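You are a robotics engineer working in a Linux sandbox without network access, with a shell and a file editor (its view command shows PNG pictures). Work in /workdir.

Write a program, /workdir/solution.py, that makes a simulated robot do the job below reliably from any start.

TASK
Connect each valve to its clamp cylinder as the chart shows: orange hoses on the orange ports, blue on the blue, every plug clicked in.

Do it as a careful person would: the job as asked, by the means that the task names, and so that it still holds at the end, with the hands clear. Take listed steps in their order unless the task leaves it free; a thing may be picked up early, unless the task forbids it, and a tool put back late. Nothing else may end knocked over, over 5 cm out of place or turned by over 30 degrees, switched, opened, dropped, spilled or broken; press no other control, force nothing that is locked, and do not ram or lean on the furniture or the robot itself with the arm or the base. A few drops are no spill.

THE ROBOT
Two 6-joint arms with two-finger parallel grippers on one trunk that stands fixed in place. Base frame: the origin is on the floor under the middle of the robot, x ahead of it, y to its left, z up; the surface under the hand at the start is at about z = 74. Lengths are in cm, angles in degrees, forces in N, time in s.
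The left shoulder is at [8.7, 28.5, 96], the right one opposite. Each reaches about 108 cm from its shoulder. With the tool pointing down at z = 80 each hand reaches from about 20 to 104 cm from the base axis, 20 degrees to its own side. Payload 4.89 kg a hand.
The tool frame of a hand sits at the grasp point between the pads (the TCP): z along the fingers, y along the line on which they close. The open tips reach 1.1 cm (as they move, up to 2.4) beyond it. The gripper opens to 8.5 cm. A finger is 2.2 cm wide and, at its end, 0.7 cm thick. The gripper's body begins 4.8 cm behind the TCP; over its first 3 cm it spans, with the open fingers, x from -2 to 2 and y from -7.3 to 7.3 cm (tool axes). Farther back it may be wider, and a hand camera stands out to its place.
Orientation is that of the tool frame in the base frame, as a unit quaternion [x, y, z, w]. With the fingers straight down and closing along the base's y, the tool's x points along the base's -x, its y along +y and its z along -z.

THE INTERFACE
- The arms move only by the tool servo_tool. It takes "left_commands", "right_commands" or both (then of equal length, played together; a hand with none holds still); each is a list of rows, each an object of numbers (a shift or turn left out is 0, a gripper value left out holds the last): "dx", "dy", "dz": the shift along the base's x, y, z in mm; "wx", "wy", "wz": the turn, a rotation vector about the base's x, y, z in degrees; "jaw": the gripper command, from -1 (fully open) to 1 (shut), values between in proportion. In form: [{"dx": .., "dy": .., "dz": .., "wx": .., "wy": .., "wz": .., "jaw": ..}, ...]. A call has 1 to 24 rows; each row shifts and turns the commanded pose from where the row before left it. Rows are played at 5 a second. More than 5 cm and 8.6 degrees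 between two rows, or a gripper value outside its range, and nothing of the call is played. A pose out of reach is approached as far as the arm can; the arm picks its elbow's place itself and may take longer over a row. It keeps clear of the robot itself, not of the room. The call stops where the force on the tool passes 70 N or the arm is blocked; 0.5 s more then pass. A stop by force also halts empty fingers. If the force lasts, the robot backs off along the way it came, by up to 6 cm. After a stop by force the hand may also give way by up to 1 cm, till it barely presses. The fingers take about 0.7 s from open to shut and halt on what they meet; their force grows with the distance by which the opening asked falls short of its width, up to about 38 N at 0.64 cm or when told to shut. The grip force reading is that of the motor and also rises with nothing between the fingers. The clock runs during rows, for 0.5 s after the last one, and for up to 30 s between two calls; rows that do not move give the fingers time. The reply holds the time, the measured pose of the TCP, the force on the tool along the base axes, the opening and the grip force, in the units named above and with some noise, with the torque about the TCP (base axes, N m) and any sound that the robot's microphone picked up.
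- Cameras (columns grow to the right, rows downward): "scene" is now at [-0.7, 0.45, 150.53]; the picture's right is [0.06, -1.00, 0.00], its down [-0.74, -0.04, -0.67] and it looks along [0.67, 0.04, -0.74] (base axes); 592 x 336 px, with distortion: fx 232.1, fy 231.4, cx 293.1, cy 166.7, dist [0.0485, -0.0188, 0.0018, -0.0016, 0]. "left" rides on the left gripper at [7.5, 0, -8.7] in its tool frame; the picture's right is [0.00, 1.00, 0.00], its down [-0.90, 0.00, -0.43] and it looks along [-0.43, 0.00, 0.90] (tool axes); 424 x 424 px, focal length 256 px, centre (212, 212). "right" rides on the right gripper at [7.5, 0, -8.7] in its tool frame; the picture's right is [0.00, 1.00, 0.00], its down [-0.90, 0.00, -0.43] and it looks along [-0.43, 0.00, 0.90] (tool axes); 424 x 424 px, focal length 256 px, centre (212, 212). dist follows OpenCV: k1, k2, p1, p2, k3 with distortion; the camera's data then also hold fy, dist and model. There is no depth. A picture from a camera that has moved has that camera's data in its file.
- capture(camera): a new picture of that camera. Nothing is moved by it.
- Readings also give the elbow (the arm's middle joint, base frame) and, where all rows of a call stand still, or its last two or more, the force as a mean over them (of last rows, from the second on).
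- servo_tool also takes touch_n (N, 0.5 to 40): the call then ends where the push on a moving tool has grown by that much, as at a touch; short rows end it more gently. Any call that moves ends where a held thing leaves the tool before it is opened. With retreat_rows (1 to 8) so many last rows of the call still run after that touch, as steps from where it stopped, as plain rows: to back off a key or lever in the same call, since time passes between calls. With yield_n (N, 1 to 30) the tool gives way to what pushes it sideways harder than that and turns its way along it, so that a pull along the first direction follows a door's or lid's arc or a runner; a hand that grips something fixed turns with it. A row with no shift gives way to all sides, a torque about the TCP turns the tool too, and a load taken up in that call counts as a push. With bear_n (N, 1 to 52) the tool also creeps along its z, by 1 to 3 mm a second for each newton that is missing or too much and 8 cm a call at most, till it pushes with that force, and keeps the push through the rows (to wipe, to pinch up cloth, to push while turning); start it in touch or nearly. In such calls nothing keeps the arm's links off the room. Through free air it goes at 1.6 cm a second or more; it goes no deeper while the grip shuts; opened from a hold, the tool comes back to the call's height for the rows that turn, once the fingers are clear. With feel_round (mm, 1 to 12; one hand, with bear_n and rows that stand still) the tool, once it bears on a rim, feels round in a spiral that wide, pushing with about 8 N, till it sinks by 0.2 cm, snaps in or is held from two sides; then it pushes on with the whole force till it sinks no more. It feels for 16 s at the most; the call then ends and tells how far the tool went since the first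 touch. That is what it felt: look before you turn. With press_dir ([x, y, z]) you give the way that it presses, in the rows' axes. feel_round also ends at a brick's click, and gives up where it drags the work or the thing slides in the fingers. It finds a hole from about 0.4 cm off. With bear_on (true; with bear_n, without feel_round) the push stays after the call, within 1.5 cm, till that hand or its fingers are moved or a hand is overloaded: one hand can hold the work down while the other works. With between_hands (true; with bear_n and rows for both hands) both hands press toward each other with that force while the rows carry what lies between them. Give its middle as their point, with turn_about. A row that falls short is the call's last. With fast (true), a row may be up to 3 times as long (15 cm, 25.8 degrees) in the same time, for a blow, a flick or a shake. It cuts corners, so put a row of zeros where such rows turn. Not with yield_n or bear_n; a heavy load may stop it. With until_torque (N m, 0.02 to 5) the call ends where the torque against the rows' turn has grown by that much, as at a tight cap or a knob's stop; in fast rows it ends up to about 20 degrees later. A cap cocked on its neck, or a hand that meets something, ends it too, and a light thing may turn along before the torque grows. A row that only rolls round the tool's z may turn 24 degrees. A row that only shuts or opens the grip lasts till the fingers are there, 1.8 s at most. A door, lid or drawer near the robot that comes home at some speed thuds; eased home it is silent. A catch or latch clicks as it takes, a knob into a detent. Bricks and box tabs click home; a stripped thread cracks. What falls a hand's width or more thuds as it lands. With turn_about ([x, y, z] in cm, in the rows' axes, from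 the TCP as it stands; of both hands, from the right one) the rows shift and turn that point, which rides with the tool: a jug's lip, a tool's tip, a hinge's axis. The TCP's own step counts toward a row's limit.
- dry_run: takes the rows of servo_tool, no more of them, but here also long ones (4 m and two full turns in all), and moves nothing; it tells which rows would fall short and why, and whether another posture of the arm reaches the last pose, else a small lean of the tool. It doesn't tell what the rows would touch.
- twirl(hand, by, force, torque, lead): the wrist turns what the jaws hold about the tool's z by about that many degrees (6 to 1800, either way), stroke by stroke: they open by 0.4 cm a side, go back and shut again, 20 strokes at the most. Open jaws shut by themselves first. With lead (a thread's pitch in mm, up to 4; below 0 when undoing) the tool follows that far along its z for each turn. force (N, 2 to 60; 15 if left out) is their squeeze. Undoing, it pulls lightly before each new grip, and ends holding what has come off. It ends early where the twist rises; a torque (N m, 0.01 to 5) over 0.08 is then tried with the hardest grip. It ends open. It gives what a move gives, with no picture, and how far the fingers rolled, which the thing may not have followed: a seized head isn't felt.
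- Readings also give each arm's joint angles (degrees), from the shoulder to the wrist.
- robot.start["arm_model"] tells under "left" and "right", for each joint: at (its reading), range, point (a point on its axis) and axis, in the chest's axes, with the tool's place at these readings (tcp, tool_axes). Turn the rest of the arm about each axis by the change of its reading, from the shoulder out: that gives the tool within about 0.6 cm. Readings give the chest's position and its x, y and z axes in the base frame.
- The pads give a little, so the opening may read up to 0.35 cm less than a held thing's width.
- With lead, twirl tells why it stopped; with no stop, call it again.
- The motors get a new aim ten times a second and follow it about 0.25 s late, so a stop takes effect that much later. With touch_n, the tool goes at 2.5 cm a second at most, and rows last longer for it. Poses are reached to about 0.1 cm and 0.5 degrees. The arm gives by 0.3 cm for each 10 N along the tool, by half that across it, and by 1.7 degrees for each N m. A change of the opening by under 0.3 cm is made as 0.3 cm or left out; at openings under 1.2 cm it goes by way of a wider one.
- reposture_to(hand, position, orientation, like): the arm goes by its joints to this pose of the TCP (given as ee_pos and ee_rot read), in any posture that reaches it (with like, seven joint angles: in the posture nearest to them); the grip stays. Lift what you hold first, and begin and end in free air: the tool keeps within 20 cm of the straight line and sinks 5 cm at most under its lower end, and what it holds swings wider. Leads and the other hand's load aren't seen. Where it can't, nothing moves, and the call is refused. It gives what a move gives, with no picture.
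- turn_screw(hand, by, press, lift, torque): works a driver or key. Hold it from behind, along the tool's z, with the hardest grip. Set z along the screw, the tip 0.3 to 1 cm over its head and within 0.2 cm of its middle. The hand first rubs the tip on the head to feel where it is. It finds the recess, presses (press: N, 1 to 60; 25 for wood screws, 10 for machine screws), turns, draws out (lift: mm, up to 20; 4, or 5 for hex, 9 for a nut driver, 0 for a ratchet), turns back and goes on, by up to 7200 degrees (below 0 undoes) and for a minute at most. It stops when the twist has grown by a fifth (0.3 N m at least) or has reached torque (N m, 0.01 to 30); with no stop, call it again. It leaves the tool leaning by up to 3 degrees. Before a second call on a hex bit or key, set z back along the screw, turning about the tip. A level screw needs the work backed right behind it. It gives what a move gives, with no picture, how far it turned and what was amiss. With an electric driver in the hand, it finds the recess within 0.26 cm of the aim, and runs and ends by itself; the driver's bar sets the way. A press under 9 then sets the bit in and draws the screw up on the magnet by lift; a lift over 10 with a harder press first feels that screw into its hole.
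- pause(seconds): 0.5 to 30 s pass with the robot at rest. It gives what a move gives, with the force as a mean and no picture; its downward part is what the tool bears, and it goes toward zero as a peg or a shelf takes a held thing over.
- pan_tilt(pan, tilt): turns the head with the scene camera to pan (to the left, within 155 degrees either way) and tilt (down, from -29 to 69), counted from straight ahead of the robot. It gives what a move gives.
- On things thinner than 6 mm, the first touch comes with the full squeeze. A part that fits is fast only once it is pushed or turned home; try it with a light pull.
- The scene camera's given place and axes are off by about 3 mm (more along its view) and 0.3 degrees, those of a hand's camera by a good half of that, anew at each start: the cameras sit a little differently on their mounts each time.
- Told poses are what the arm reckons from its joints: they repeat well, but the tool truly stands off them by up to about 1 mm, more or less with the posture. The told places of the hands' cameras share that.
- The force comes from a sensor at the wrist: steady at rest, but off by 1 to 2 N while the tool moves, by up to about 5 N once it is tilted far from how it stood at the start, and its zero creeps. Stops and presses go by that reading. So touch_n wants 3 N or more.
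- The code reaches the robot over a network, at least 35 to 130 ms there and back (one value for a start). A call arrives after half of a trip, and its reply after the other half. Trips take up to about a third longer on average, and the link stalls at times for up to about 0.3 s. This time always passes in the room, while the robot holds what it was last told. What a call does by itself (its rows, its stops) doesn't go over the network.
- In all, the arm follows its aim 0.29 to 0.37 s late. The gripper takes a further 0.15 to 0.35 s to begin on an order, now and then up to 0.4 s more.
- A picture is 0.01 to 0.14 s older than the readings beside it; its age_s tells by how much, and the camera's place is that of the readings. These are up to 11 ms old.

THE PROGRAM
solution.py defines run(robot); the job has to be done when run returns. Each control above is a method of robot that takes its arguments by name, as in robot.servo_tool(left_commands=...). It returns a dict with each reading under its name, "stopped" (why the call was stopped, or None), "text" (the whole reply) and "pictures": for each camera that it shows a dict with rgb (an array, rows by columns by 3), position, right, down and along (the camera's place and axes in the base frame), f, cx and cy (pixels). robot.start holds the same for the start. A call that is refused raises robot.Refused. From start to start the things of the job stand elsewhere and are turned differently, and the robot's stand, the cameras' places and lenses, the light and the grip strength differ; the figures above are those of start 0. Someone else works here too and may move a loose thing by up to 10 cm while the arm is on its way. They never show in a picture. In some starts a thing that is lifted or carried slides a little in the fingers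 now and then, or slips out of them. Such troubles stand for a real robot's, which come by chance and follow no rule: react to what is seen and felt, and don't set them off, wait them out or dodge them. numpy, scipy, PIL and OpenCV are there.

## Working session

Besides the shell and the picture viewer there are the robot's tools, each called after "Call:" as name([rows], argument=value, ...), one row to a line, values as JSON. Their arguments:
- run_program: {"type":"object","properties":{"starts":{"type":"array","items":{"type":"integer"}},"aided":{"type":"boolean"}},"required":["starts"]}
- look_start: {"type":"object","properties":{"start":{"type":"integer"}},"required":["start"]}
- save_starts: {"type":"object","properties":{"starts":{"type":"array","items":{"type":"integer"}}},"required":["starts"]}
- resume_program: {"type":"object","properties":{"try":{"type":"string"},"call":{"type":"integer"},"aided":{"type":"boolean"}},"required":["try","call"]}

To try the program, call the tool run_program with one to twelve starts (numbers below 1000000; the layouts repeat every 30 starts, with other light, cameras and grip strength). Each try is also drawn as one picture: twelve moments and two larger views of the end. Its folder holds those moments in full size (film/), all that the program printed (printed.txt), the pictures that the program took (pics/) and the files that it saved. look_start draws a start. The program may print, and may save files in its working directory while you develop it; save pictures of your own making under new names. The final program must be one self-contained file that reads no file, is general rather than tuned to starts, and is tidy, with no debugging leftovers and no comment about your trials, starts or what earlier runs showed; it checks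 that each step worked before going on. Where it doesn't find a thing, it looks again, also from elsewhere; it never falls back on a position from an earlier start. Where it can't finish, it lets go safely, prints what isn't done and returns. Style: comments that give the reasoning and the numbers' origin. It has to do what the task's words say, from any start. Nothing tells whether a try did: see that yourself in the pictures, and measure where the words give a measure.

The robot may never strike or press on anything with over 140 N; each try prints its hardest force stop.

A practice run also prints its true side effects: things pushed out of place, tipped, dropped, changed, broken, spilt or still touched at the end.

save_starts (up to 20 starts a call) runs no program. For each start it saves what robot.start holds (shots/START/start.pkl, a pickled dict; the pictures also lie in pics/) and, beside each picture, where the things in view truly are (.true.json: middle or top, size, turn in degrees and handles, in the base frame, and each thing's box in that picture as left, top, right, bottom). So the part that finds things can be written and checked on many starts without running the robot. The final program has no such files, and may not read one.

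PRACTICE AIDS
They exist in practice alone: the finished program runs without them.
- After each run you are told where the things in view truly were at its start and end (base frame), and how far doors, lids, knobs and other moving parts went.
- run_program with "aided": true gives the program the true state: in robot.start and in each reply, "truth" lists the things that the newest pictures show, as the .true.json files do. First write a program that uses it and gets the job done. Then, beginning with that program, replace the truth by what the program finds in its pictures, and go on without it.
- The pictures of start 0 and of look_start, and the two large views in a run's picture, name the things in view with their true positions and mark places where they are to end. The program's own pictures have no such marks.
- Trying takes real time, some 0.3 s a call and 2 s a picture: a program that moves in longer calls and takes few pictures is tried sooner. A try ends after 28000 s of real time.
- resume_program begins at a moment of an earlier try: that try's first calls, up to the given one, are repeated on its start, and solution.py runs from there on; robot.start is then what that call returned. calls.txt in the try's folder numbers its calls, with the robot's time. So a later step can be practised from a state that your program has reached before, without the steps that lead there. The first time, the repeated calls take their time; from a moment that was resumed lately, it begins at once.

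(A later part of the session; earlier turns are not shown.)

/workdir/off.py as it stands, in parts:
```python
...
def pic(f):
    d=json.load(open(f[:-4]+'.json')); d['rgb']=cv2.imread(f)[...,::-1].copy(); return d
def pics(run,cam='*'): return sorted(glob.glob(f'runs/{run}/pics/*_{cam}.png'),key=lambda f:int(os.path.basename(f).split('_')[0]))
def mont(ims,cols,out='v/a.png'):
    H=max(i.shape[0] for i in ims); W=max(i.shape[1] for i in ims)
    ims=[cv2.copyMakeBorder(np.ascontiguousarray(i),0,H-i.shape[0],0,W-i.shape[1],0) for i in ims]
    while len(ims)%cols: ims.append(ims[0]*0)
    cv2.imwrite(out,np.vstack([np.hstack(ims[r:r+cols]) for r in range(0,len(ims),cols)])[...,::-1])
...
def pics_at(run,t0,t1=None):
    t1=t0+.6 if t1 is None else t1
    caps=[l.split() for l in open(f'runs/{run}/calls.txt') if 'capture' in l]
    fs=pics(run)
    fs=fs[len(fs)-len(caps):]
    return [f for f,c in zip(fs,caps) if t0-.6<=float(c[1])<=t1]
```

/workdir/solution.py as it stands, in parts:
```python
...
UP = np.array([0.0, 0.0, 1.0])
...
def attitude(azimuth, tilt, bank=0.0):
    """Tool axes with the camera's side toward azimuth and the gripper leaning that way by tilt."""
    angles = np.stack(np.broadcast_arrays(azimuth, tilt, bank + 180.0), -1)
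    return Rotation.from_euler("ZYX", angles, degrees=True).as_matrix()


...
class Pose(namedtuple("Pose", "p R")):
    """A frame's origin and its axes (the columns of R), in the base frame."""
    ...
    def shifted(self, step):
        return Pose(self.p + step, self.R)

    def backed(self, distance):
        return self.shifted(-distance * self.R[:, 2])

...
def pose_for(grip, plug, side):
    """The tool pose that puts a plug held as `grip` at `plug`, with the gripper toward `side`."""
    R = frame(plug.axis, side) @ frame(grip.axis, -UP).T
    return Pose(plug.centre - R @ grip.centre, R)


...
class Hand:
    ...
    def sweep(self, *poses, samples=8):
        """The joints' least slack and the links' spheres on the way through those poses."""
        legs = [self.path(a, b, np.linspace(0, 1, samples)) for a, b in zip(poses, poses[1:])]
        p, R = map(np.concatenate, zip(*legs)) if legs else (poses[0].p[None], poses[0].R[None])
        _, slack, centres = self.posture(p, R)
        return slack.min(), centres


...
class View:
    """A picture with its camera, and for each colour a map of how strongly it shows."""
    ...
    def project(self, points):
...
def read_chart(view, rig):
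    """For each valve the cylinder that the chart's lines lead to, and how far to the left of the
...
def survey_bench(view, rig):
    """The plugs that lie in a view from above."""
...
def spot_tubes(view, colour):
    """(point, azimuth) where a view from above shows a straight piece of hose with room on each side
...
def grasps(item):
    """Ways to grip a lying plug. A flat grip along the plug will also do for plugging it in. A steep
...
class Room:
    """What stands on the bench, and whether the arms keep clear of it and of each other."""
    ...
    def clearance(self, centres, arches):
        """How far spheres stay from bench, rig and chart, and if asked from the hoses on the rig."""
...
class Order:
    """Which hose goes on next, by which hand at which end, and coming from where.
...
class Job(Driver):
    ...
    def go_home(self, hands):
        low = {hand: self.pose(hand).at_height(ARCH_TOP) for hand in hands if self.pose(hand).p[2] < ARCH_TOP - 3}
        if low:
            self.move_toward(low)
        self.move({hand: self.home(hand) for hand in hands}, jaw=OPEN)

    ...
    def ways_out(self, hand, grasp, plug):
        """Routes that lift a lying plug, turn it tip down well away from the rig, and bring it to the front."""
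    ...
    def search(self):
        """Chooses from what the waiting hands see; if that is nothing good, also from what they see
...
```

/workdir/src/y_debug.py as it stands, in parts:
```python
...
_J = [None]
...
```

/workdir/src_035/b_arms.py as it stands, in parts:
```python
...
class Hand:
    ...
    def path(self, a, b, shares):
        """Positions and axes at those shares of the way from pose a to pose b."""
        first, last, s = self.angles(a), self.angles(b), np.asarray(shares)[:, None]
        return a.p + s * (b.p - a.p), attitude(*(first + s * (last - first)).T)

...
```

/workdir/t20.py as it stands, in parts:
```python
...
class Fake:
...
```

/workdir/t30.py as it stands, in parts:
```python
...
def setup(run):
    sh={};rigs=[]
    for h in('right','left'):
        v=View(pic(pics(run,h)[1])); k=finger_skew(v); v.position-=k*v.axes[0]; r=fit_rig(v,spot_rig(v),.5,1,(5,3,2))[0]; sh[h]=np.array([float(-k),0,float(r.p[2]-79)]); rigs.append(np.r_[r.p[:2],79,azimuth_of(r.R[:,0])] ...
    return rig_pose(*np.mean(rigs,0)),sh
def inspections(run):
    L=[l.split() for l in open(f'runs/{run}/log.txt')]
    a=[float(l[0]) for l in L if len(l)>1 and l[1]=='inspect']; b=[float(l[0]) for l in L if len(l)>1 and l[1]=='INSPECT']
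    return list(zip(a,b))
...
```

View /workdir/v/a.png

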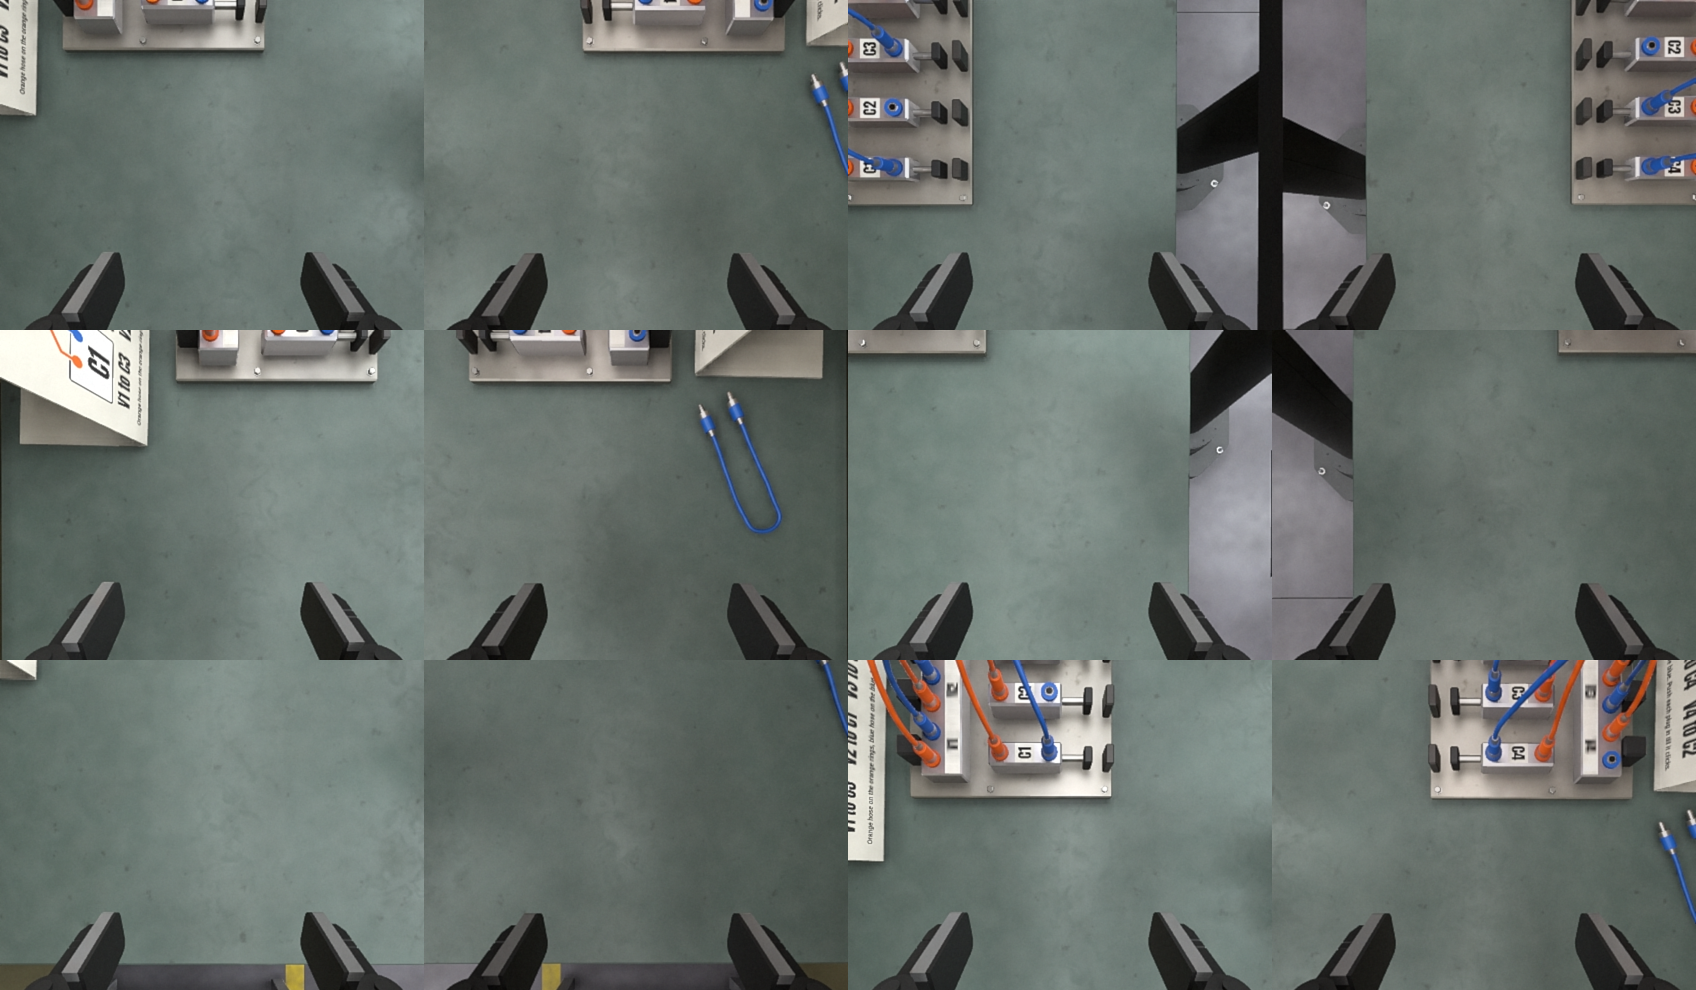

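```bash
cd /workdir && ./build.sh src/y_debug.py && ls shots | tr '\n' ' ' && cat > t31.py <<'EOF'
from off import *
import pickle,time
import solution
from solution import *
from t30 import setup
exec(open('t20.py').read().split('SB=')[0].split('from solution import *')[1])
run='035_start59'
j=Job(Fake(29)); solution._J[0]=j
rig,sh=setup(run); print(rig.p)
links,m=read_chart(View(pic(pics(run,'left')[2])),rig); print(m)
j.room=Room(rig); j.room.chart=(m-21,m+21); j.order=Order(j.room,j.hands,links); j.go_home(j.hands)
j.room.seated=set(range(16))-{7,11}
views=[View(pic(f)) for f in pics_at(run,780,835)]
loose=survey_bench(views[5],rig); hand=j.right
def why(*poses):
    slack,c=hand.sweep(*poses); return '%.0f/%.1f'%(slack,j.room.clearance(c,True))
for it in loose:
    print(it.plug)
    for g in grasps(it):
        pose=pose_for(g.grip,it.plug,UP)
        print('  ',g.style,round(g.cost,1),why(pose),why(pose.shifted(4*UP).backed(7)),[ [why(p) for p in w] for w in j.ways_out(hand,g,it.plug)])
for p,a in spot_tubes(views[5],1):
    row=[]
    for turn,tilt in product((0,180),(0,20,-20,35,-35)):
        pose=Pose(p+2.2*UP,attitude(a+turn,tilt)); row.append(why(pose.shifted(10*UP),pose))
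    print(p,a,*row)
EOF
python t31.py
```

```text
0 1 10 11 12 13 14 15 16 17 18 19 2 20 21 22 23 24 25 26 27 28 29 3 38 4 5 6 7 8 9 [84.86  4.99 79.  ]
5.15625
Plug(centre=array([ 99.72, -16.67,  74.8 ]), axis=array([-0.38,  0.92, -0.01]))
   (36, 0) 0.0 -15/2.4 -15/10.5 [['-15/9.1', '43/14.2', '34/20.4'], ['-15/9.1', '35/21.7', '34/20.4']]
   (42, 0) 0.1 -15/3.0 -15/10.8 [['-15/8.8', '39/14.2', '29/20.7'], ['-15/8.8', '30/21.7', '29/20.7']]
   (70, 0) 3.3 -15/1.0 -15/5.6 [['34/8.3', '33/12.1', '9/15.5'], ['34/8.3', '8/15.5', '9/15.5']]
   (70, 1) 4.3 -15/0.6 -15/5.2 [['35/7.5', '33/11.1', '9/14.5'], ['35/7.5', '8/14.5', '9/14.5']]
   (-70, 0) 4.1 -15/3.6 -15/6.1 [['34/8.3', '-9/12.1', '9/19.0'], ['34/8.3', '8/19.0', '9/19.0']]
   (-70, 1) 5.1 -15/2.7 -15/5.2 [['35/7.5', '-9/11.1', '9/18.0'], ['35/7.5', '8/18.0', '9/18.0']]
Plug(centre=array([ 95.48, -18.47,  74.79]), axis=array([-0.4 ,  0.92,  0.01]))
   (36, 0) 0.0 -15/2.2 -15/10.3 [['-15/10.9', '43/14.2', '34/20.4'], ['-15/10.9', '35/21.7', '34/20.4']]
   (42, 0) 0.1 -15/2.9 -15/11.6 [['-15/10.6', '39/14.2', '29/20.7'], ['-15/10.6', '30/21.7', '29/20.7']]
   (70, 0) 3.3 -15/4.2 -15/8.1 [['34/10.1', '33/12.1', '9/15.5'], ['34/10.1', '8/15.5', '9/15.5']]
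   (70, 1) 4.3 -15/4.2 -15/7.3 [['35/9.2', '33/11.1', '9/14.5'], ['35/9.2', '8/14.5', '9/14.5']]
   (-70, 0) 4.1 -15/4.2 -15/8.1 [['34/10.1', '-9/12.1', '9/19.0'], ['34/10.1', '8/19.0', '9/19.0']]
   (-70, 1) 5.1 -15/4.2 -15/7.3 [['35/9.2', '-9/11.1', '9/18.0'], ['35/9.2', '8/18.0', '9/18.0']]
[ 97.21 -22.11  74.3 ] 110.0 -15/3.8 -15/0.4 -15/4.1 -15/-4.3 -15/3.6 -15/4.3 -15/4.1 -15/0.4 -15/3.2 -15/-4.3
[ 97.67 -23.47  74.3 ] 110.0 -15/4.3 -15/1.6 -15/4.1 -15/-3.1 -15/3.6 -15/4.3 -15/4.1 -15/1.6 -15/3.2 -15/-3.1
[ 97.51 -22.86  74.3 ] 110.0 -15/4.2 -15/1.1 -15/4.1 -15/-3.6 -15/3.6 -15/4.3 -15/4.1 -15/1.1 -15/3.2 -15/-3.6
[ 97.36 -22.41  74.3 ] 110.0 -15/4.0 -15/0.7 -15/4.1 -15/-4.0 -15/3.6 -15/4.3 -15/4.1 -15/0.7 -15/3.2 -15/-4.0
[ 98.12 -24.83  74.3 ] 110.0 -15/4.3 -15/2.8 -15/4.1 -15/-1.9 -15/3.6 -15/4.3 -15/4.1 -15/2.8 -15/3.2 -15/-1.9
[ 97.97 -24.38  74.3 ] 110.0 -15/4.3 -15/2.4 -15/4.1 -15/-2.3 -15/3.6 -15/4.3 -15/4.1 -15/2.4 -15/3.2 -15/-2.3
[ 97.82 -23.77  74.3 ] 110.0 -15/4.3 -15/1.9 -15/4.1 -15/-2.8 -15/3.6 -15/4.3 -15/4.1 -15/1.9 -15/3.2 -15/-2.8
[ 98.73 -26.34  74.3 ] 110.0 -15/4.3 -15/4.1 -15/4.1 -15/-0.5 -15/3.6 -15/4.3 -15/4.1 -15/4.1 -15/3.2 -15/-0.5
[ 98.58 -26.04  74.3 ] 110.0 -15/4.3 -15/3.9 -15/4.1 -15/-0.8 -15/3.6 -15/4.3 -15/4.1 -15/3.9 -15/3.2 -15/-0.8
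[ 98.27 -25.28  74.3 ] 110.0 -15/4.3 -15/3.2 -15/4.1 -15/-1.5 -15/3.6 -15/4.3 -15/4.1 -15/3.2 -15/3.2 -15/-1.5
[ 98.27 -25.13  74.3 ] 110.0 -15/4.3 -15/3.1 -15/4.1 -15/-1.6 -15/3.6 -15/4.3 -15/4.1 -15/3.1 -15/3.2 -15/-1.6
[ 99.18 -27.85  74.3 ] 110.0 -15/4.3 -15/4.1 -15/4.1 -15/0.8 -15/3.6 -15/4.3 -15/4.1 -15/4.1 -15/3.2 -15/0.8
[ 99.03 -27.4   74.3 ] 110.0 -15/4.3 -15/4.1 -15/4.1 -15/0.4 -15/3.6 -15/4.3 -15/4.1 -15/4.1 -15/3.2 -15/0.4
[ 98.88 -26.8   74.3 ] 110.0 -15/4.3 -15/4.1 -15/4.1 -15/-0.1 -15/3.6 -15/4.3 -15/4.1 -15/4.1 -15/3.2 -15/-0.1
[ 99.49 -28.76  74.3 ] 110.0 -15/4.3 -15/4.1 -15/4.1 -15/1.6 -15/3.6 -15/4.3 -15/4.1 -15/4.1 -15/3.2 -15/1.6
[ 99.34 -28.31  74.3 ] 110.0 -15/4.3 -15/4.1 -15/4.1 -15/1.2 -15/3.6 -15/4.3 -15/4.1 -15/4.1 -15/3.2 -15/1.2
[ 99.34 -28.16  74.3 ] 110.0 -15/4.3 -15/4.1 -15/4.1 -15/1.1 -15/3.6 -15/4.3 -15/4.1 -15/4.1 -15/3.2 -15/1.1
[100.24 -30.42  74.3 ] 120.0 -15/4.3 -15/4.1 -15/4.1 7/3.2 -15/3.6 -15/4.3 -15/4.1 -15/4.1 -15/3.2 7/3.6
[ 99.94 -29.82  74.3 ] 110.0 -15/4.3 -15/4.1 -15/4.1 -15/2.6 -15/3.6 -15/4.3 -15/4.1 -15/4.1 -15/3.2 -15/2.6
[ 99.79 -29.36  74.3 ] 110.0 -15/4.3 -15/4.1 -15/4.1 -15/2.2 -15/3.6 -15/4.3 -15/4.1 -15/4.1 -15/3.2 -15/2.2
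[100.7  -31.33  74.3 ] 120.0 -15/4.3 -15/4.1 -15/4.1 6/3.2 -15/3.6 -15/4.3 -15/4.1 -15/4.1 -15/3.2 6/3.6
[100.55 -31.03  74.3 ] 120.0 -15/4.3 -15/4.1 -15/4.1 6/3.2 -15/3.6 -15/4.3 -15/4.1 -15/4.1 -15/3.2 6/3.6
[100.4  -30.72  74.3 ] 120.0 -15/4.3 -15/4.1 -15/4.1 7/3.2 -15/3.6 -15/4.3 -15/4.1 -15/4.1 -15/3.2 7/3.6
[101.   -31.78  74.3 ] 120.0 -15/4.3 -15/4.1 -15/4.1 4/3.2 -15/3.6 -15/4.3 -15/4.1 -15/4.1 -15/3.2 4/3.6
[100.85 -31.63  74.3 ] 120.0 -15/4.3 -15/4.1 -15/4.1 5/3.2 -15/3.6 -15/4.3 -15/4.1 -15/4.1 -15/3.2 5/3.6
[101.46 -32.84  74.3 ] 120.0 -15/4.3 -15/4.1 -15/4.1 2/3.2 -15/3.6 -15/4.3 -15/4.1 -15/4.1 -15/3.2 2/3.6
[101.3  -32.38  74.3 ] 120.0 -15/4.3 -15/4.1 -15/4.1 3/3.2 -15/3.6 -15/4.3 -15/4.1 -15/4.1 -15/3.2 3/3.6
[101.59 -20.29  74.3 ] 120.0 -15/1.1 -15/-0.8 -15/3.9 -15/-5.1 -15/3.6 -15/4.2 -15/4.1 -15/-0.3 -15/3.2 -15/-5.1
[101.43 -19.99  74.3 ] 120.0 -15/0.9 -15/-0.9 -15/3.6 -15/-5.4 -15/3.6 -15/3.9 -15/4.1 -15/-0.6 -15/3.2 -15/-5.4
[102.19 -21.8   74.3 ] 120.0 -15/2.4 -15/0.2 -15/4.1 -15/-3.7 -15/3.6 -15/4.3 -15/4.1 -15/1.2 -15/3.2 -15/-3.7
[102.04 -21.5   74.3 ] 120.0 -15/2.2 -15/-0.0 -15/4.1 -15/-4.0 -15/3.6 -15/4.3 -15/4.1 -15/0.9 -15/3.2 -15/-4.0
[101.89 -21.04  74.3 ] 120.0 -15/1.8 -15/-0.4 -15/4.1 -15/-4.4 -15/3.6 -15/4.3 -15/4.1 -15/0.5 -15/3.2 -15/-4.4
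[102.65 -22.86  74.3 ] 120.0 -15/3.4 -15/1.2 -15/4.1 -15/-2.7 -15/3.6 -15/4.3 -15/4.1 -15/2.2 -15/3.2 -15/-2.7
[102.34 -22.25  74.3 ] 120.0 -15/2.9 -15/0.7 -15/4.1 -15/-3.3 -15/3.6 -15/4.3 -15/4.1 -15/1.6 -15/3.2 -15/-3.3
[102.34 -22.1   74.3 ] 120.0 -15/2.7 -15/0.5 -15/4.1 -15/-3.4 -15/3.6 -15/4.3 -15/4.1 -15/1.5 -15/3.2 -15/-3.4
[103.1  -23.92  74.3 ] 120.0 -15/4.3 -15/2.3 -15/4.1 -15/-1.6 -15/3.6 -15/4.3 -15/4.1 -15/3.1 -15/3.2 -15/-1.6
[102.8  -23.31  74.3 ] 110.0 -15/3.3 -15/1.0 -15/4.1 -15/-2.3 -15/3.6 -15/4.3 -15/4.1 -15/1.7 -15/3.2 -15/-2.3
[102.8  -23.16  74.3 ] 120.0 -15/3.7 -15/1.5 -15/4.1 -15/-2.4 -15/3.6 -15/4.3 -15/4.1 -15/2.5 -15/3.2 -15/-2.4
[103.71 -25.28  74.3 ] 120.0 -15/4.3 -15/3.7 -15/4.1 -15/-0.3 -15/3.6 -15/4.3 -15/4.1 -15/3.7 -15/3.2 -15/-0.3
[103.55 -24.82  74.3 ] 120.0 -15/4.3 -15/3.2 -15/4.1 -15/-0.8 -15/3.6 -15/4.3 -15/4.1 -15/3.4 -15/3.2 -15/-0.8
[103.4  -24.52  74.3 ] 110.0 -15/4.3 -15/2.1 -15/4.1 -15/-1.1 -15/3.6 -15/4.3 -15/4.1 -15/2.1 -15/3.2 -15/-1.1
[103.25 -24.22  74.3 ] 120.0 -15/4.3 -15/2.6 -15/4.1 -15/-1.4 -15/3.6 -15/4.3 -15/4.1 -15/3.2 -15/3.2 -15/-1.4
[104.01 -25.88  74.3 ] 120.0 -15/4.3 -15/4.0 -15/4.1 -15/0.3 -15/3.6 -15/4.3 -15/4.1 -15/4.0 -15/3.2 -15/0.3
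[103.86 -25.58  74.3 ] 120.0 -15/4.3 -15/3.8 -15/4.1 -15/-0.0 -15/3.6 -15/4.3 -15/4.1 -15/3.8 -15/3.2 -15/-0.0
[104.46 -26.79  74.3 ] 110.0 -15/4.3 -15/3.4 -15/4.1 -15/-0.3 -15/3.6 -15/4.3 -15/4.1 -15/3.4 -15/3.2 -15/-0.3
[104.31 -26.49  74.3 ] 120.0 -15/4.3 -15/4.1 -15/4.1 -15/0.9 -15/3.6 -15/4.3 -15/4.1 -15/4.1 -15/3.2 -15/0.9
[105.22 -28.75  74.3 ] 110.0 -15/4.3 -15/4.1 -15/4.1 -15/0.5 -15/3.6 -15/4.3 -15/4.1 -15/4.1 -15/3.2 -15/0.5
[105.07 -28.45  74.3 ] 110.0 -15/4.3 -15/4.1 -15/4.1 -15/0.3 -15/3.6 -15/4.3 -15/4.1 -15/4.1 -15/3.2 -15/0.3
[104.92 -28.    74.3 ] 110.0 -15/4.3 -15/4.1 -15/4.1 -15/0.1 -15/3.6 -15/4.3 -15/4.1 -15/4.1 -15/3.2 -15/0.1
[104.77 -27.54  74.3 ] 110.0 -15/4.3 -15/3.9 -15/4.1 -15/-0.1 -15/3.6 -15/4.3 -15/4.1 -15/3.9 -15/3.2 -15/-0.1
[105.67 -29.96  74.3 ] 120.0 -15/4.3 -15/4.1 -15/4.1 -15/3.2 -15/3.6 -15/4.3 -15/4.1 -15/4.1 -15/3.2 -15/3.2
[105.52 -29.66  74.3 ] 110.0 -15/4.3 -15/4.1 -15/4.1 -15/1.0 -15/3.6 -15/4.3 -15/4.1 -15/4.1 -15/3.2 -15/1.0
[105.37 -29.2   74.3 ] 110.0 -15/4.3 -15/4.1 -15/4.1 -15/0.7 -15/3.6 -15/4.3 -15/4.1 -15/4.1 -15/3.2 -15/0.7
[106.13 -30.86  74.3 ] 110.0 -15/4.3 -15/4.1 -15/4.1 -15/1.8 -15/3.6 -15/4.3 -15/4.1 -15/4.1 -15/3.2 -15/1.8
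[105.82 -30.26  74.3 ] 110.0 -15/4.3 -15/4.1 -15/4.1 -15/1.4 -15/3.6 -15/4.3 -15/4.1 -15/4.1 -15/3.2 -15/1.4
```

```bash
cd /workdir && ls shots/29 shots/29/pics; python - <<'EOF'
import json,glob,numpy as np
for s in range(30):
    P={}
    for f in glob.glob(f'shots/{s}/**/*.true.json',recursive=True):
        d=json.load(open(f)); d=d['things'] if isinstance(d,dict) else d
        for t in d:
            if 'plug' in t['name']: P[tuple(t['centre'])]=t['name']
    A=np.array(list(P)); 
    r=np.hypot(A[:,0]-8.7,np.abs(A[:,1])-28.5)
    print(s,len(A),'x %.0f..%.0f'%(A[:,0].min(),A[:,0].max()),'y %.0f..%.0f'%(A[:,1].min(),A[:,1].max()),'far',np.sort(r)[-3:].round(0),A[r.argmax()][:2])
EOF
python - <<'EOF'
import sys; sys.path.insert(0,'/workdir')
from off import *
mont([pic('runs/035_start59/pics/000_scene.png')['rgb'],pic(pics('035_start59','right')[0])['rgb']]+[pic(f)['rgb'] for f in pics_at('035_start59',42,43)],2)
EOF
```

```text
shots/29:
pics
start.pkl

shots/29/pics:
000_left.json
000_left.png
000_left.true.json
000_right.json
000_right.png
000_right.true.json
000_scene.json
000_scene.png
000_scene.true.json
0 10 x 44..71 y -20..28 far [55. 58. 63.] [ 71.1 -17.2]
1 10 x 44..77 y -30..16 far [58. 64. 68.] [ 76.9 -29.7]
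2 10 x 48..75 y -28..24 far [60. 62. 67.] [ 74.9 -21.1]
3 10 x 41..72 y -32..16 far [55. 59. 64.] [ 72.2 -27.8]
4 10 x 46..82 y -26..16 far [61. 70. 73.] [ 81.8 -25.1]
5 10 x 48..82 y -23..23 far [64. 69. 73.] [ 81.6 -21.8]
6 10 x 47..78 y -24..22 far [60. 65. 69.] [ 77.6 -20.4]
7 10 x 52..85 y -28..21 far [68. 72. 76.] [ 84.6 -27.5]
8 10 x 46..74 y -33..19 far [60. 62. 65.] [ 74.1 -31.5]
9 10 x 45..68 y -18..36 far [57. 59. 59.] [67.8 31.7]
10 10 x 44..72 y -32..22 far [54. 58. 63.] [ 71.6 -31.6]
11 10 x 43..76 y -17..25 far [52. 64. 68.] [ 76.  -16.4]
12 10 x 36..74 y -37..12 far [53. 62. 66.] [ 74.4 -34. ]
13 10 x 49..81 y -27..24 far [63. 69. 73.] [ 81.3 -20.9]
14 10 x 50..71 y -15..32 far [58. 60. 64.] [ 71.4 -15.1]
15 10 x 36..72 y -32..21 far [56. 59. 64.] [ 72.4 -24.5]
16 10 x 56..86 y -29..23 far [69. 74. 78.] [ 86.5 -20.9]
17 10 x 45..76 y -26..23 far [58. 63. 68.] [ 76.1 -22.6]
18 10 x 47..82 y -28..22 far [64. 69. 73.] [ 81.8 -28.5]
19 10 x 52..82 y -24..33 far [64. 68. 73.] [ 81.6 -22. ]
20 10 x 43..68 y -19..31 far [56. 59. 60.] [ 67.9 -16.3]
21 10 x 48..76 y -25..24 far [58. 63. 67.] [ 75.7 -24.6]
22 10 x 44..77 y -26..24 far [59. 64. 69.] [ 76.7 -20.1]
23 10 x 48..82 y -29..18 far [65. 69. 74.] [ 82.4 -26.7]
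24 10 x 41..75 y -23..28 far [59. 62. 67.] [ 75.2 -22.3]
25 10 x 50..73 y -29..22 far [60. 61. 65.] [ 73.  -21.9]
26 10 x 45..70 y -26..23 far [54. 57. 62.] [ 69.6 -19.7]
27 10 x 37..72 y -18..31 far [54. 61. 65.] [ 71.5 -10.1]
28 10 x 42..66 y -23..23 far [53. 55. 57.] [ 65.5 -22.8]
29 10 x 49..82 y -23..31 far [69. 70. 74.] [ 81.9 -19.2]
```

View /workdir/v/a.png

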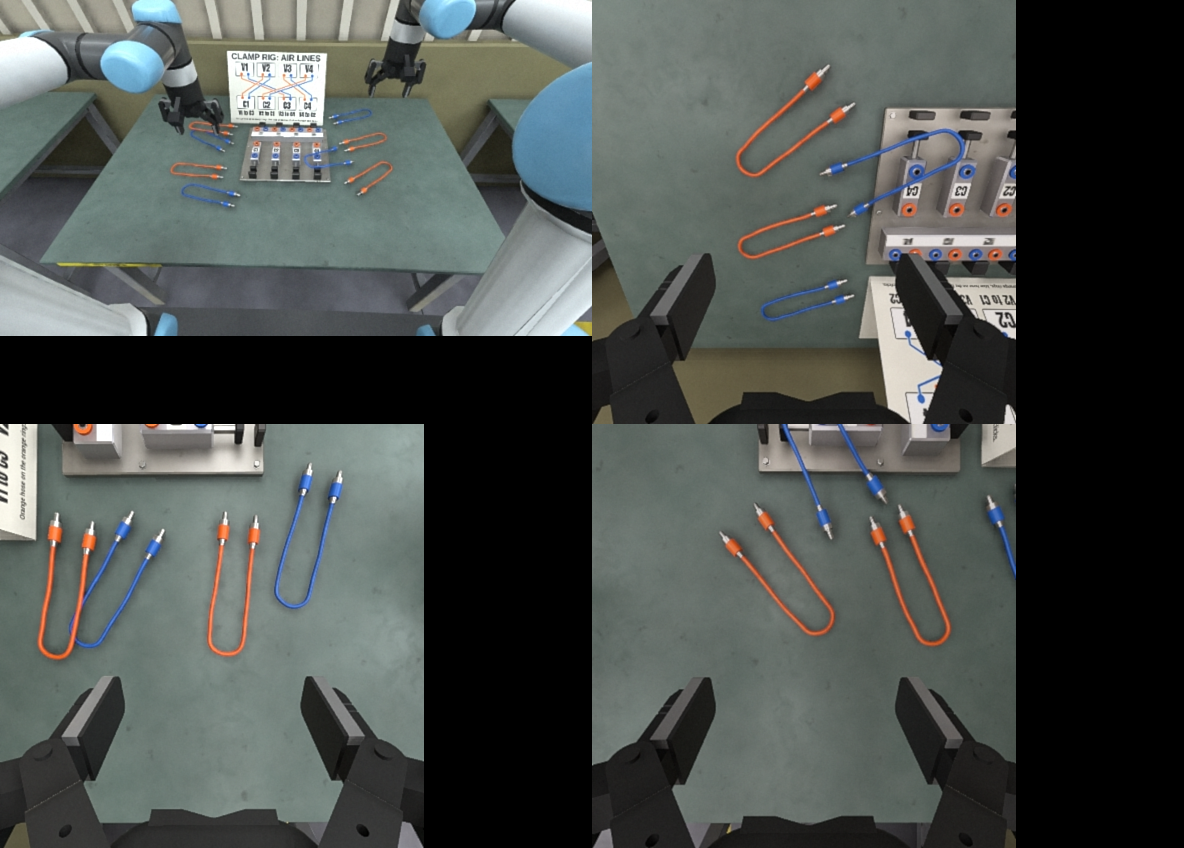

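```bash
cd /workdir && grep -n -i -B2 -A3 "roll\|\.side\b" src_027/e_bench.py | sed -n 1,60p; grep -n "grasp\.\(side\|up\|roll\)" src_027/g_job.py; sed -n '/^def grasps/,$p' src_027/e_bench.py; sed -n '/    def take/,/    def close_in/p' src_027/g_job.py; grep -l "slant78" runs/*/log.txt
```

```text
58-    """Ways to grip a lying plug. A flat grip along the plug will also do for plugging it in. A steep
59-    one needs less room and suits a plug that points any way, but has to be changed afterwards.
60:    Rolled sideways by 12 degrees, it has only 0.4 of the plug's side but reaches 5 cm farther."""
61-    for style in ((36, 0, 0), (42, 0, 0), (70, 0, 0), (70, 1, 0), (-70, 0, 0), (-70, 1, 0), (78, 0, 12), (78, 0, -12)):
62:        slant, ahead, roll = style
63-        # A plug's axis is 0.8 over the bench and the pads' corner 0.1.
64-        grip = grip_for(slant, SLEEVE_RADIUS - 0.1, ahead)
65:        side = Rotation.from_rotvec(roll * item.plug.axis, degrees=True).apply(UP)
66-        x, y, z = pose_for(grip, item.plug, side).local(item.clutter).T
67-        # The play on each side of a finger that comes down between the plug and the nearest thing.
68-        # A finger is 0.7 thick at its pad's end and twice that from 1 cm farther back.
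69-        pad, back = ((np.abs(y[(np.abs(x) < PAD_HALF + 0.2) & (z < end + 0.2)]).min(initial=5) - SLEEVE_RADIUS - thick) / 2
70-                     for thick, end in ((0.7, PAD_END), (1.4, PAD_END - 1)))
71:        opening = 2 * (SLEEVE_RADIUS + np.clip(back, 0.25, 0.4 if roll else 0.8))
72-        sure = 0 < slant < 45
73-        cramp = (max(0.45 - pad, 0) / 0.2) ** 2 + 2 * np.clip(1 - back / 0.3, 0, 1)
74:        yield Grasp(cramp + abs(slant - 36) / 100 + ahead + abs(roll) / 6 + 3 * (not sure), grip, side, opening, sure, style)
75-
76-
198:        pose = pose_for(grasp.grip, plug, grasp.side)
225:            pose, other = pose_for(grasp.grip, plug, grasp.side), self.other(hand)
254:        way_in = 4 * grasp.side @ pose_for(grasp.grip, item.plug, grasp.side).R
255:        self.take(hand, item.plug, 2.0, grasp.grip, grasp.side, way_in, grasp.opening)
def grasps(item):
    """Ways to grip a lying plug. A flat grip along the plug will also do for plugging it in. A steep
    one needs less room and suits a plug that points any way, but has to be changed afterwards.
    Rolled sideways by 12 degrees, it has only 0.4 of the plug's side but reaches 5 cm farther."""
    for style in ((36, 0, 0), (42, 0, 0), (70, 0, 0), (70, 1, 0), (-70, 0, 0), (-70, 1, 0), (78, 0, 12), (78, 0, -12)):
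        slant, ahead, roll = style
        # A plug's axis is 0.8 over the bench and the pads' corner 0.1.
        grip = grip_for(slant, SLEEVE_RADIUS - 0.1, ahead)
        side = Rotation.from_rotvec(roll * item.plug.axis, degrees=True).apply(UP)
        x, y, z = pose_for(grip, item.plug, side).local(item.clutter).T
        # The play on each side of a finger that comes down between the plug and the nearest thing.
        # A finger is 0.7 thick at its pad's end and twice that from 1 cm farther back.
        pad, back = ((np.abs(y[(np.abs(x) < PAD_HALF + 0.2) & (z < end + 0.2)]).min(initial=5) - SLEEVE_RADIUS - thick) / 2
                     for thick, end in ((0.7, PAD_END), (1.4, PAD_END - 1)))
        opening = 2 * (SLEEVE_RADIUS + np.clip(back, 0.25, 0.4 if roll else 0.8))
        sure = 0 < slant < 45
        cramp = (max(0.45 - pad, 0) / 0.2) ** 2 + 2 * np.clip(1 - back / 0.3, 0, 1)
        yield Grasp(cramp + abs(slant - 36) / 100 + ahead + abs(roll) / 6 + 3 * (not sure), grip, side, opening, sure, style)


    def take(self, hand, guess, within, aim, side, way_in, opening):
        """Measures a plug and grips it as near as can be to `aim`, with the gripper toward `side`.
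        The hand comes in along `way_in` (tool frame)."""
        def ready(plug):
            pose = pose_for(aim, plug, side)
            return Pose(pose.place(way_in), pose.R)

        plug = self.measure(hand, guess, within, ready, opening)
        pose = pose_for(aim, plug, side)
        # The pads' lowest corner keeps 0.1 over the bench, whose height is known better than the plug's.
        corners = pose.place([(x * PAD_HALF, y * opening / 2, PAD_END) for x, y in product((1, -1), repeat=2)])
        pose = pose.shifted(max(0, TABLE + 0.1 - corners[:, 2].min()) * UP)
        if not self.can_reach(hand, ready(plug), pose):
            raise NotSeen("the plug is out of reach where it is")
        self.move({hand: Pose(pose.place(0.6 * np.array(way_in)), pose.R)})
        self.close_in(hand, pose, opening)
        grip = plug.seen_from(self.pose(hand))
        self.shut(hand)
        # The pads bring the plug into their middle plane and leave it as it was within that plane.
        hand.grip, hand.hang = Plug(grip.centre * (1, 0, 1), unit(grip.axis * (1, 0, 1))), USUAL_HANG

    def close_in(self, hand, pose, opening):
runs/025_start29/log.txt
runs/027_start38/log.txt
runs/027_start4/log.txt
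```

```bash
cd /workdir && grep -E "Pick|draw_out|TROUBLE|find_hang|set_down|free_hands" runs/035_start58/log.txt | cut -c1-190 | sed 's/  */ /g'
```

```text
 45.0 -> (Pick(0.1,Loose(Plug[ 60.81 -22.04 74.79][0.32 0.95 0.01],0,side1,w1,x0),right,Grasp(0.0,slant36,[-0.57 0. 1.89],2.7)),[2])
 134.2 -> (Pick(0.1,Loose(Plug[ 75.96 -27.78 74.8 ][0.1 0.99 0. ],1,side1,w1,x0),right,Grasp(0.0,slant36,[-0.57 0. 1.89],3.2)),[2])
 222.9 -> (Pick(0.1,Loose(Plug[44.04 23.08 74.79][-0.3 -0.95 0. ],1,side-1,w1,x0),left,Grasp(0.0,slant36,[-0.57 0. 1.89],2.9)),[2])
 325.1 -> (Pick(0.1,Loose(Plug[75.93 27.16 74.8 ][ 0.06 -1. 0.01],0,side-1,w1,x0),left,Grasp(0.0,slant36,[-0.57 0. 1.89],2.3)),[2])
 410.2 -> (Pick(3.5,Loose(Plug[ 42. -20. 74.8][ 0.3 0.95 -0. ],0,side1,w1,x0),left,Grasp(3.3,slant70,[-0.19 0. 1.94],3.2)),[2])
 438.4 TROUBLE in take : the plug is not where it should be
 464.3 find_hang True Plug[ 7.58 -0. -8.97][-0.19 -0.08 -0.98] turn 95 true plugs rel 
 545.5 -> (Pick(0.1,Loose(Plug[ 51.9 -21.33 74.8 ][ 0.26 0.96 -0.01],1,side1,w1,x0),right,Grasp(0.0,slant36,[-0.57 0. 1.89],3.2)),[2])
 682.6 -> (Pick(13.2,Loose(Plug[61.64 22.39 74.8 ][-0.74 -0.67 0.02],0,side1,w1,x1),left,Grasp(13.5,slant70,[-1.13 -0. 1.6 ],2.1)),[12])
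 682.6 draw_out 
 692.9 TROUBLE in draw_out : the hose is not where it should be
 756.7 -> (Pick(13.7,Loose(Plug[61.63 22.39 74.8 ][-0.74 -0.67 0.01],0,side1,w1,x1),left,Grasp(13.8,slant70,[-1.13 -0. 1.6 ],2.1)),[12])
 756.7 draw_out 
 848.4 -> (Pick(12.8,Loose(Plug[36.76 38.52 74.8 ][-0.53 -0.84 0.02],0,side-1,w1,x0),left,Grasp(12.4,slant70,[-1.13 -0. 1.6 ],2.1)),[12])
 848.4 draw_out 
 940.8 -> (Pick(13.5,Loose(Plug[48.23 38.36 74.8 ][-0.62 -0.78 0. ],0,side-1,w1,x0),left,Grasp(13.0,slant70,[-1.13 -0. 1.6 ],2.1)),[12])
 940.8 draw_out 
1033.2 -> (Pick(14.4,Loose(Plug[35.98 38.72 74.8 ][-0.65 -0.76 0.01],0,side-1,w1,x0),left,Grasp(13.2,slant70,[-1.13 -0. 1.6 ],2.1)),[12])
1033.2 draw_out 
1125.5 -> (Pick(14.3,Loose(Plug[45.98 34.28 74.8 ][-0.63 -0.77 0.02],0,side-1,w1,x0),left,Grasp(13.6,slant70,[-1.13 -0. 1.6 ],2.1)),[12])
1125.5 draw_out 
1221.9 -> (Pick(14.4,Loose(Plug[37.06 38.26 74.79][-0.49 -0.87 0.01],0,side-1,w1,x0),left,Grasp(12.9,slant70,[-1.13 -0. 1.6 ],2.1)),[12])
1221.9 draw_out 
1313.8 -> (Pick(17.2,Loose(Plug[49.39 38.55 74.8 ][-0.42 -0.91 0.01],0,side-1,w1,x0),left,Grasp(12.8,slant70,[-1.13 -0. 1.6 ],2.1)),[12])
1313.8 draw_out 
1404.0 -> (Pick(14.0,Loose(Plug[35.24 33.6 74.79][-0.51 -0.86 0.01],0,side-1,w1,x0),left,Grasp(13.1,slant70,[-1.13 -0. 1.6 ],2.1)),[12])
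1404.0 draw_out 
1496.7 -> (Pick(14.8,Loose(Plug[52.52 38.49 74.8 ][-0.62 -0.79 0.01],0,side-1,w1,x0),left,Grasp(11.5,slant70,[-1.13 -0. 1.6 ],2.1)),[12])
1496.7 draw_out 
1588.7 -> (Pick(15.1,Loose(Plug[33.92 34.34 74.79][-0.6 -0.8 0.04],0,side-1,w1,x0),left,Grasp(13.1,slant70,[-1.13 -0. 1.6 ],2.1)),[12])
1588.7 draw_out 
1620.5 -> (Pick(2.0,Loose(Plug[51.87 28.33 74.79][-0.69 -0.72 0.01],0,side1,w1,x0),left,Grasp(0.0,slant36,[-0.57 0. 1.89],3.2)),[2])
1729.0 -> (Pick(0.7,Loose(Plug[67.06 20.79 74.79][-0.15 -0.99 0.01],1,side-1,w1,x0),left,Grasp(0.0,slant36,[-0.57 0. 1.89],3.2)),[2])
1825.4 free_hands 
```

```bash
cd /workdir && python - <<'EOF'
from off import *
from solution import *
run='035_start58'
ims=[]
for t,c in ((637,(61.6,22.4)),(682.7,None),(692,None),(765,None),(800,(36.8,38.5)),(893,(48.2,38.4)),(986,(36,38.7)),(1078,(46,34.3)),(1171,(37,38.3)),(1265,(49.4,38.5)),(1540,(33.9,34.3)),(1620,(51.9,28.3))):
    fs=[f for f in pics_at(run,t-8,t+14) if 'left' in f]
    if not fs: continue
    v=View(pic(fs[0]))
    if c is None: ims.append(v.rgb.astype(np.uint8)); continue
    m=v.project(np.array([c[0]+2,c[1]+4,74.8])); im=cv2.getRectSubPix(v.rgb.astype(np.uint8),(141,141),(float(m[0]),float(m[1]))); ims.append(cv2.resize(im,None,fx=3,fy=3,interpolation=cv2.INTER_CUBIC))
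mont(ims,4)
EOF
```

```text
(no output)
```

View /workdir/v/a.png

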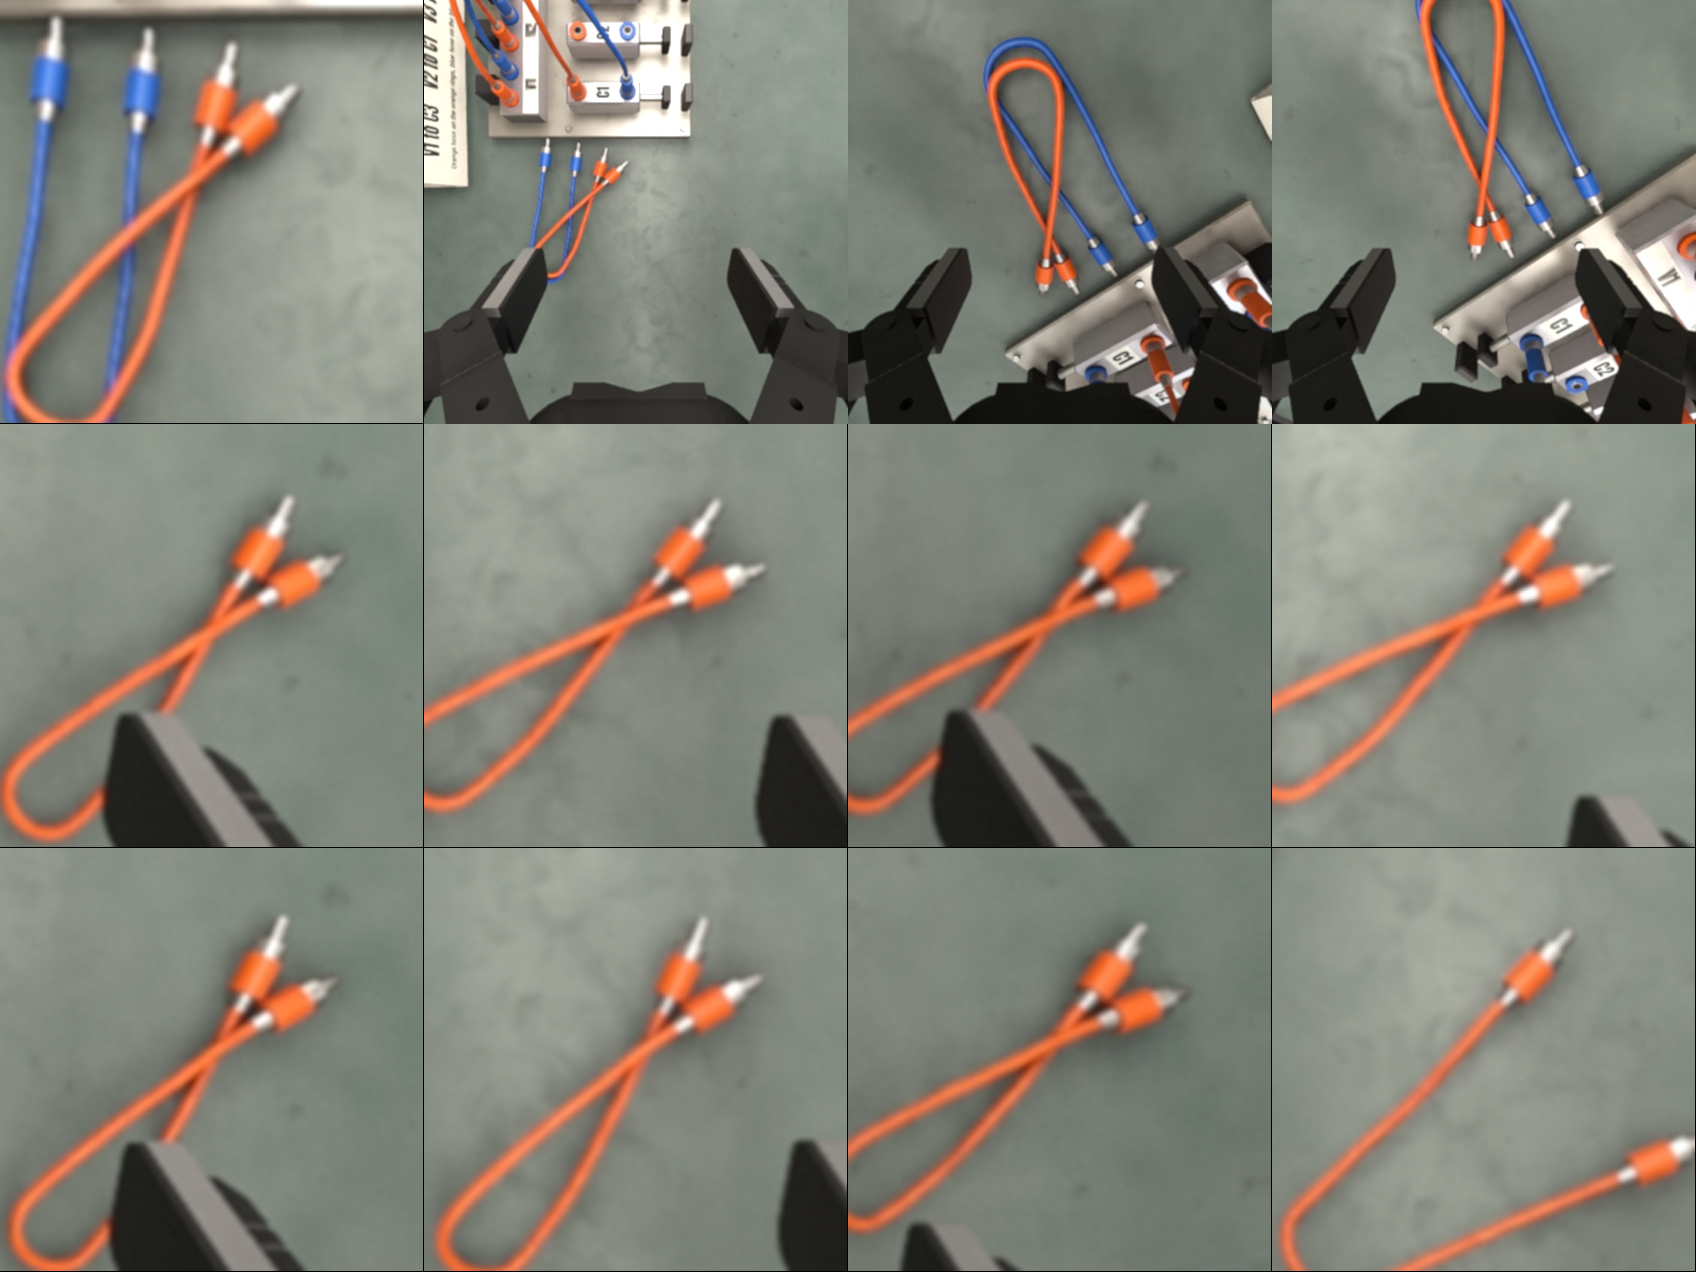

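```bash
cd /workdir && python - <<'EOF'
from off import *
from solution import *
run='035_start58'
L=[l for l in open(f'runs/{run}/log.txt') if "touch_n': 5" in l and 750<float(l.split()[0])<1620]
ims=[]
for l in L:
    t=float(l.split()[0]); p=np.array(re.search(r'tcp \[(.*)\]',l).group(1).split(),float)
    f=[f for f in pics_at(run,t-12,t) if 'left' in f][-1]; v=View(pic(f)); im=v.rgb.astype(np.uint8).copy()
    cv2.circle(im,tuple(v.project(p-2.2*UP).round().astype(int).tolist()),6,(0,255,0),2); cv2.putText(im,str(t),(5,20),0,.6,(255,255,255),2); ims.append(im[:340])
mont(ims,5)
EOF
```

```text
(no output)
```

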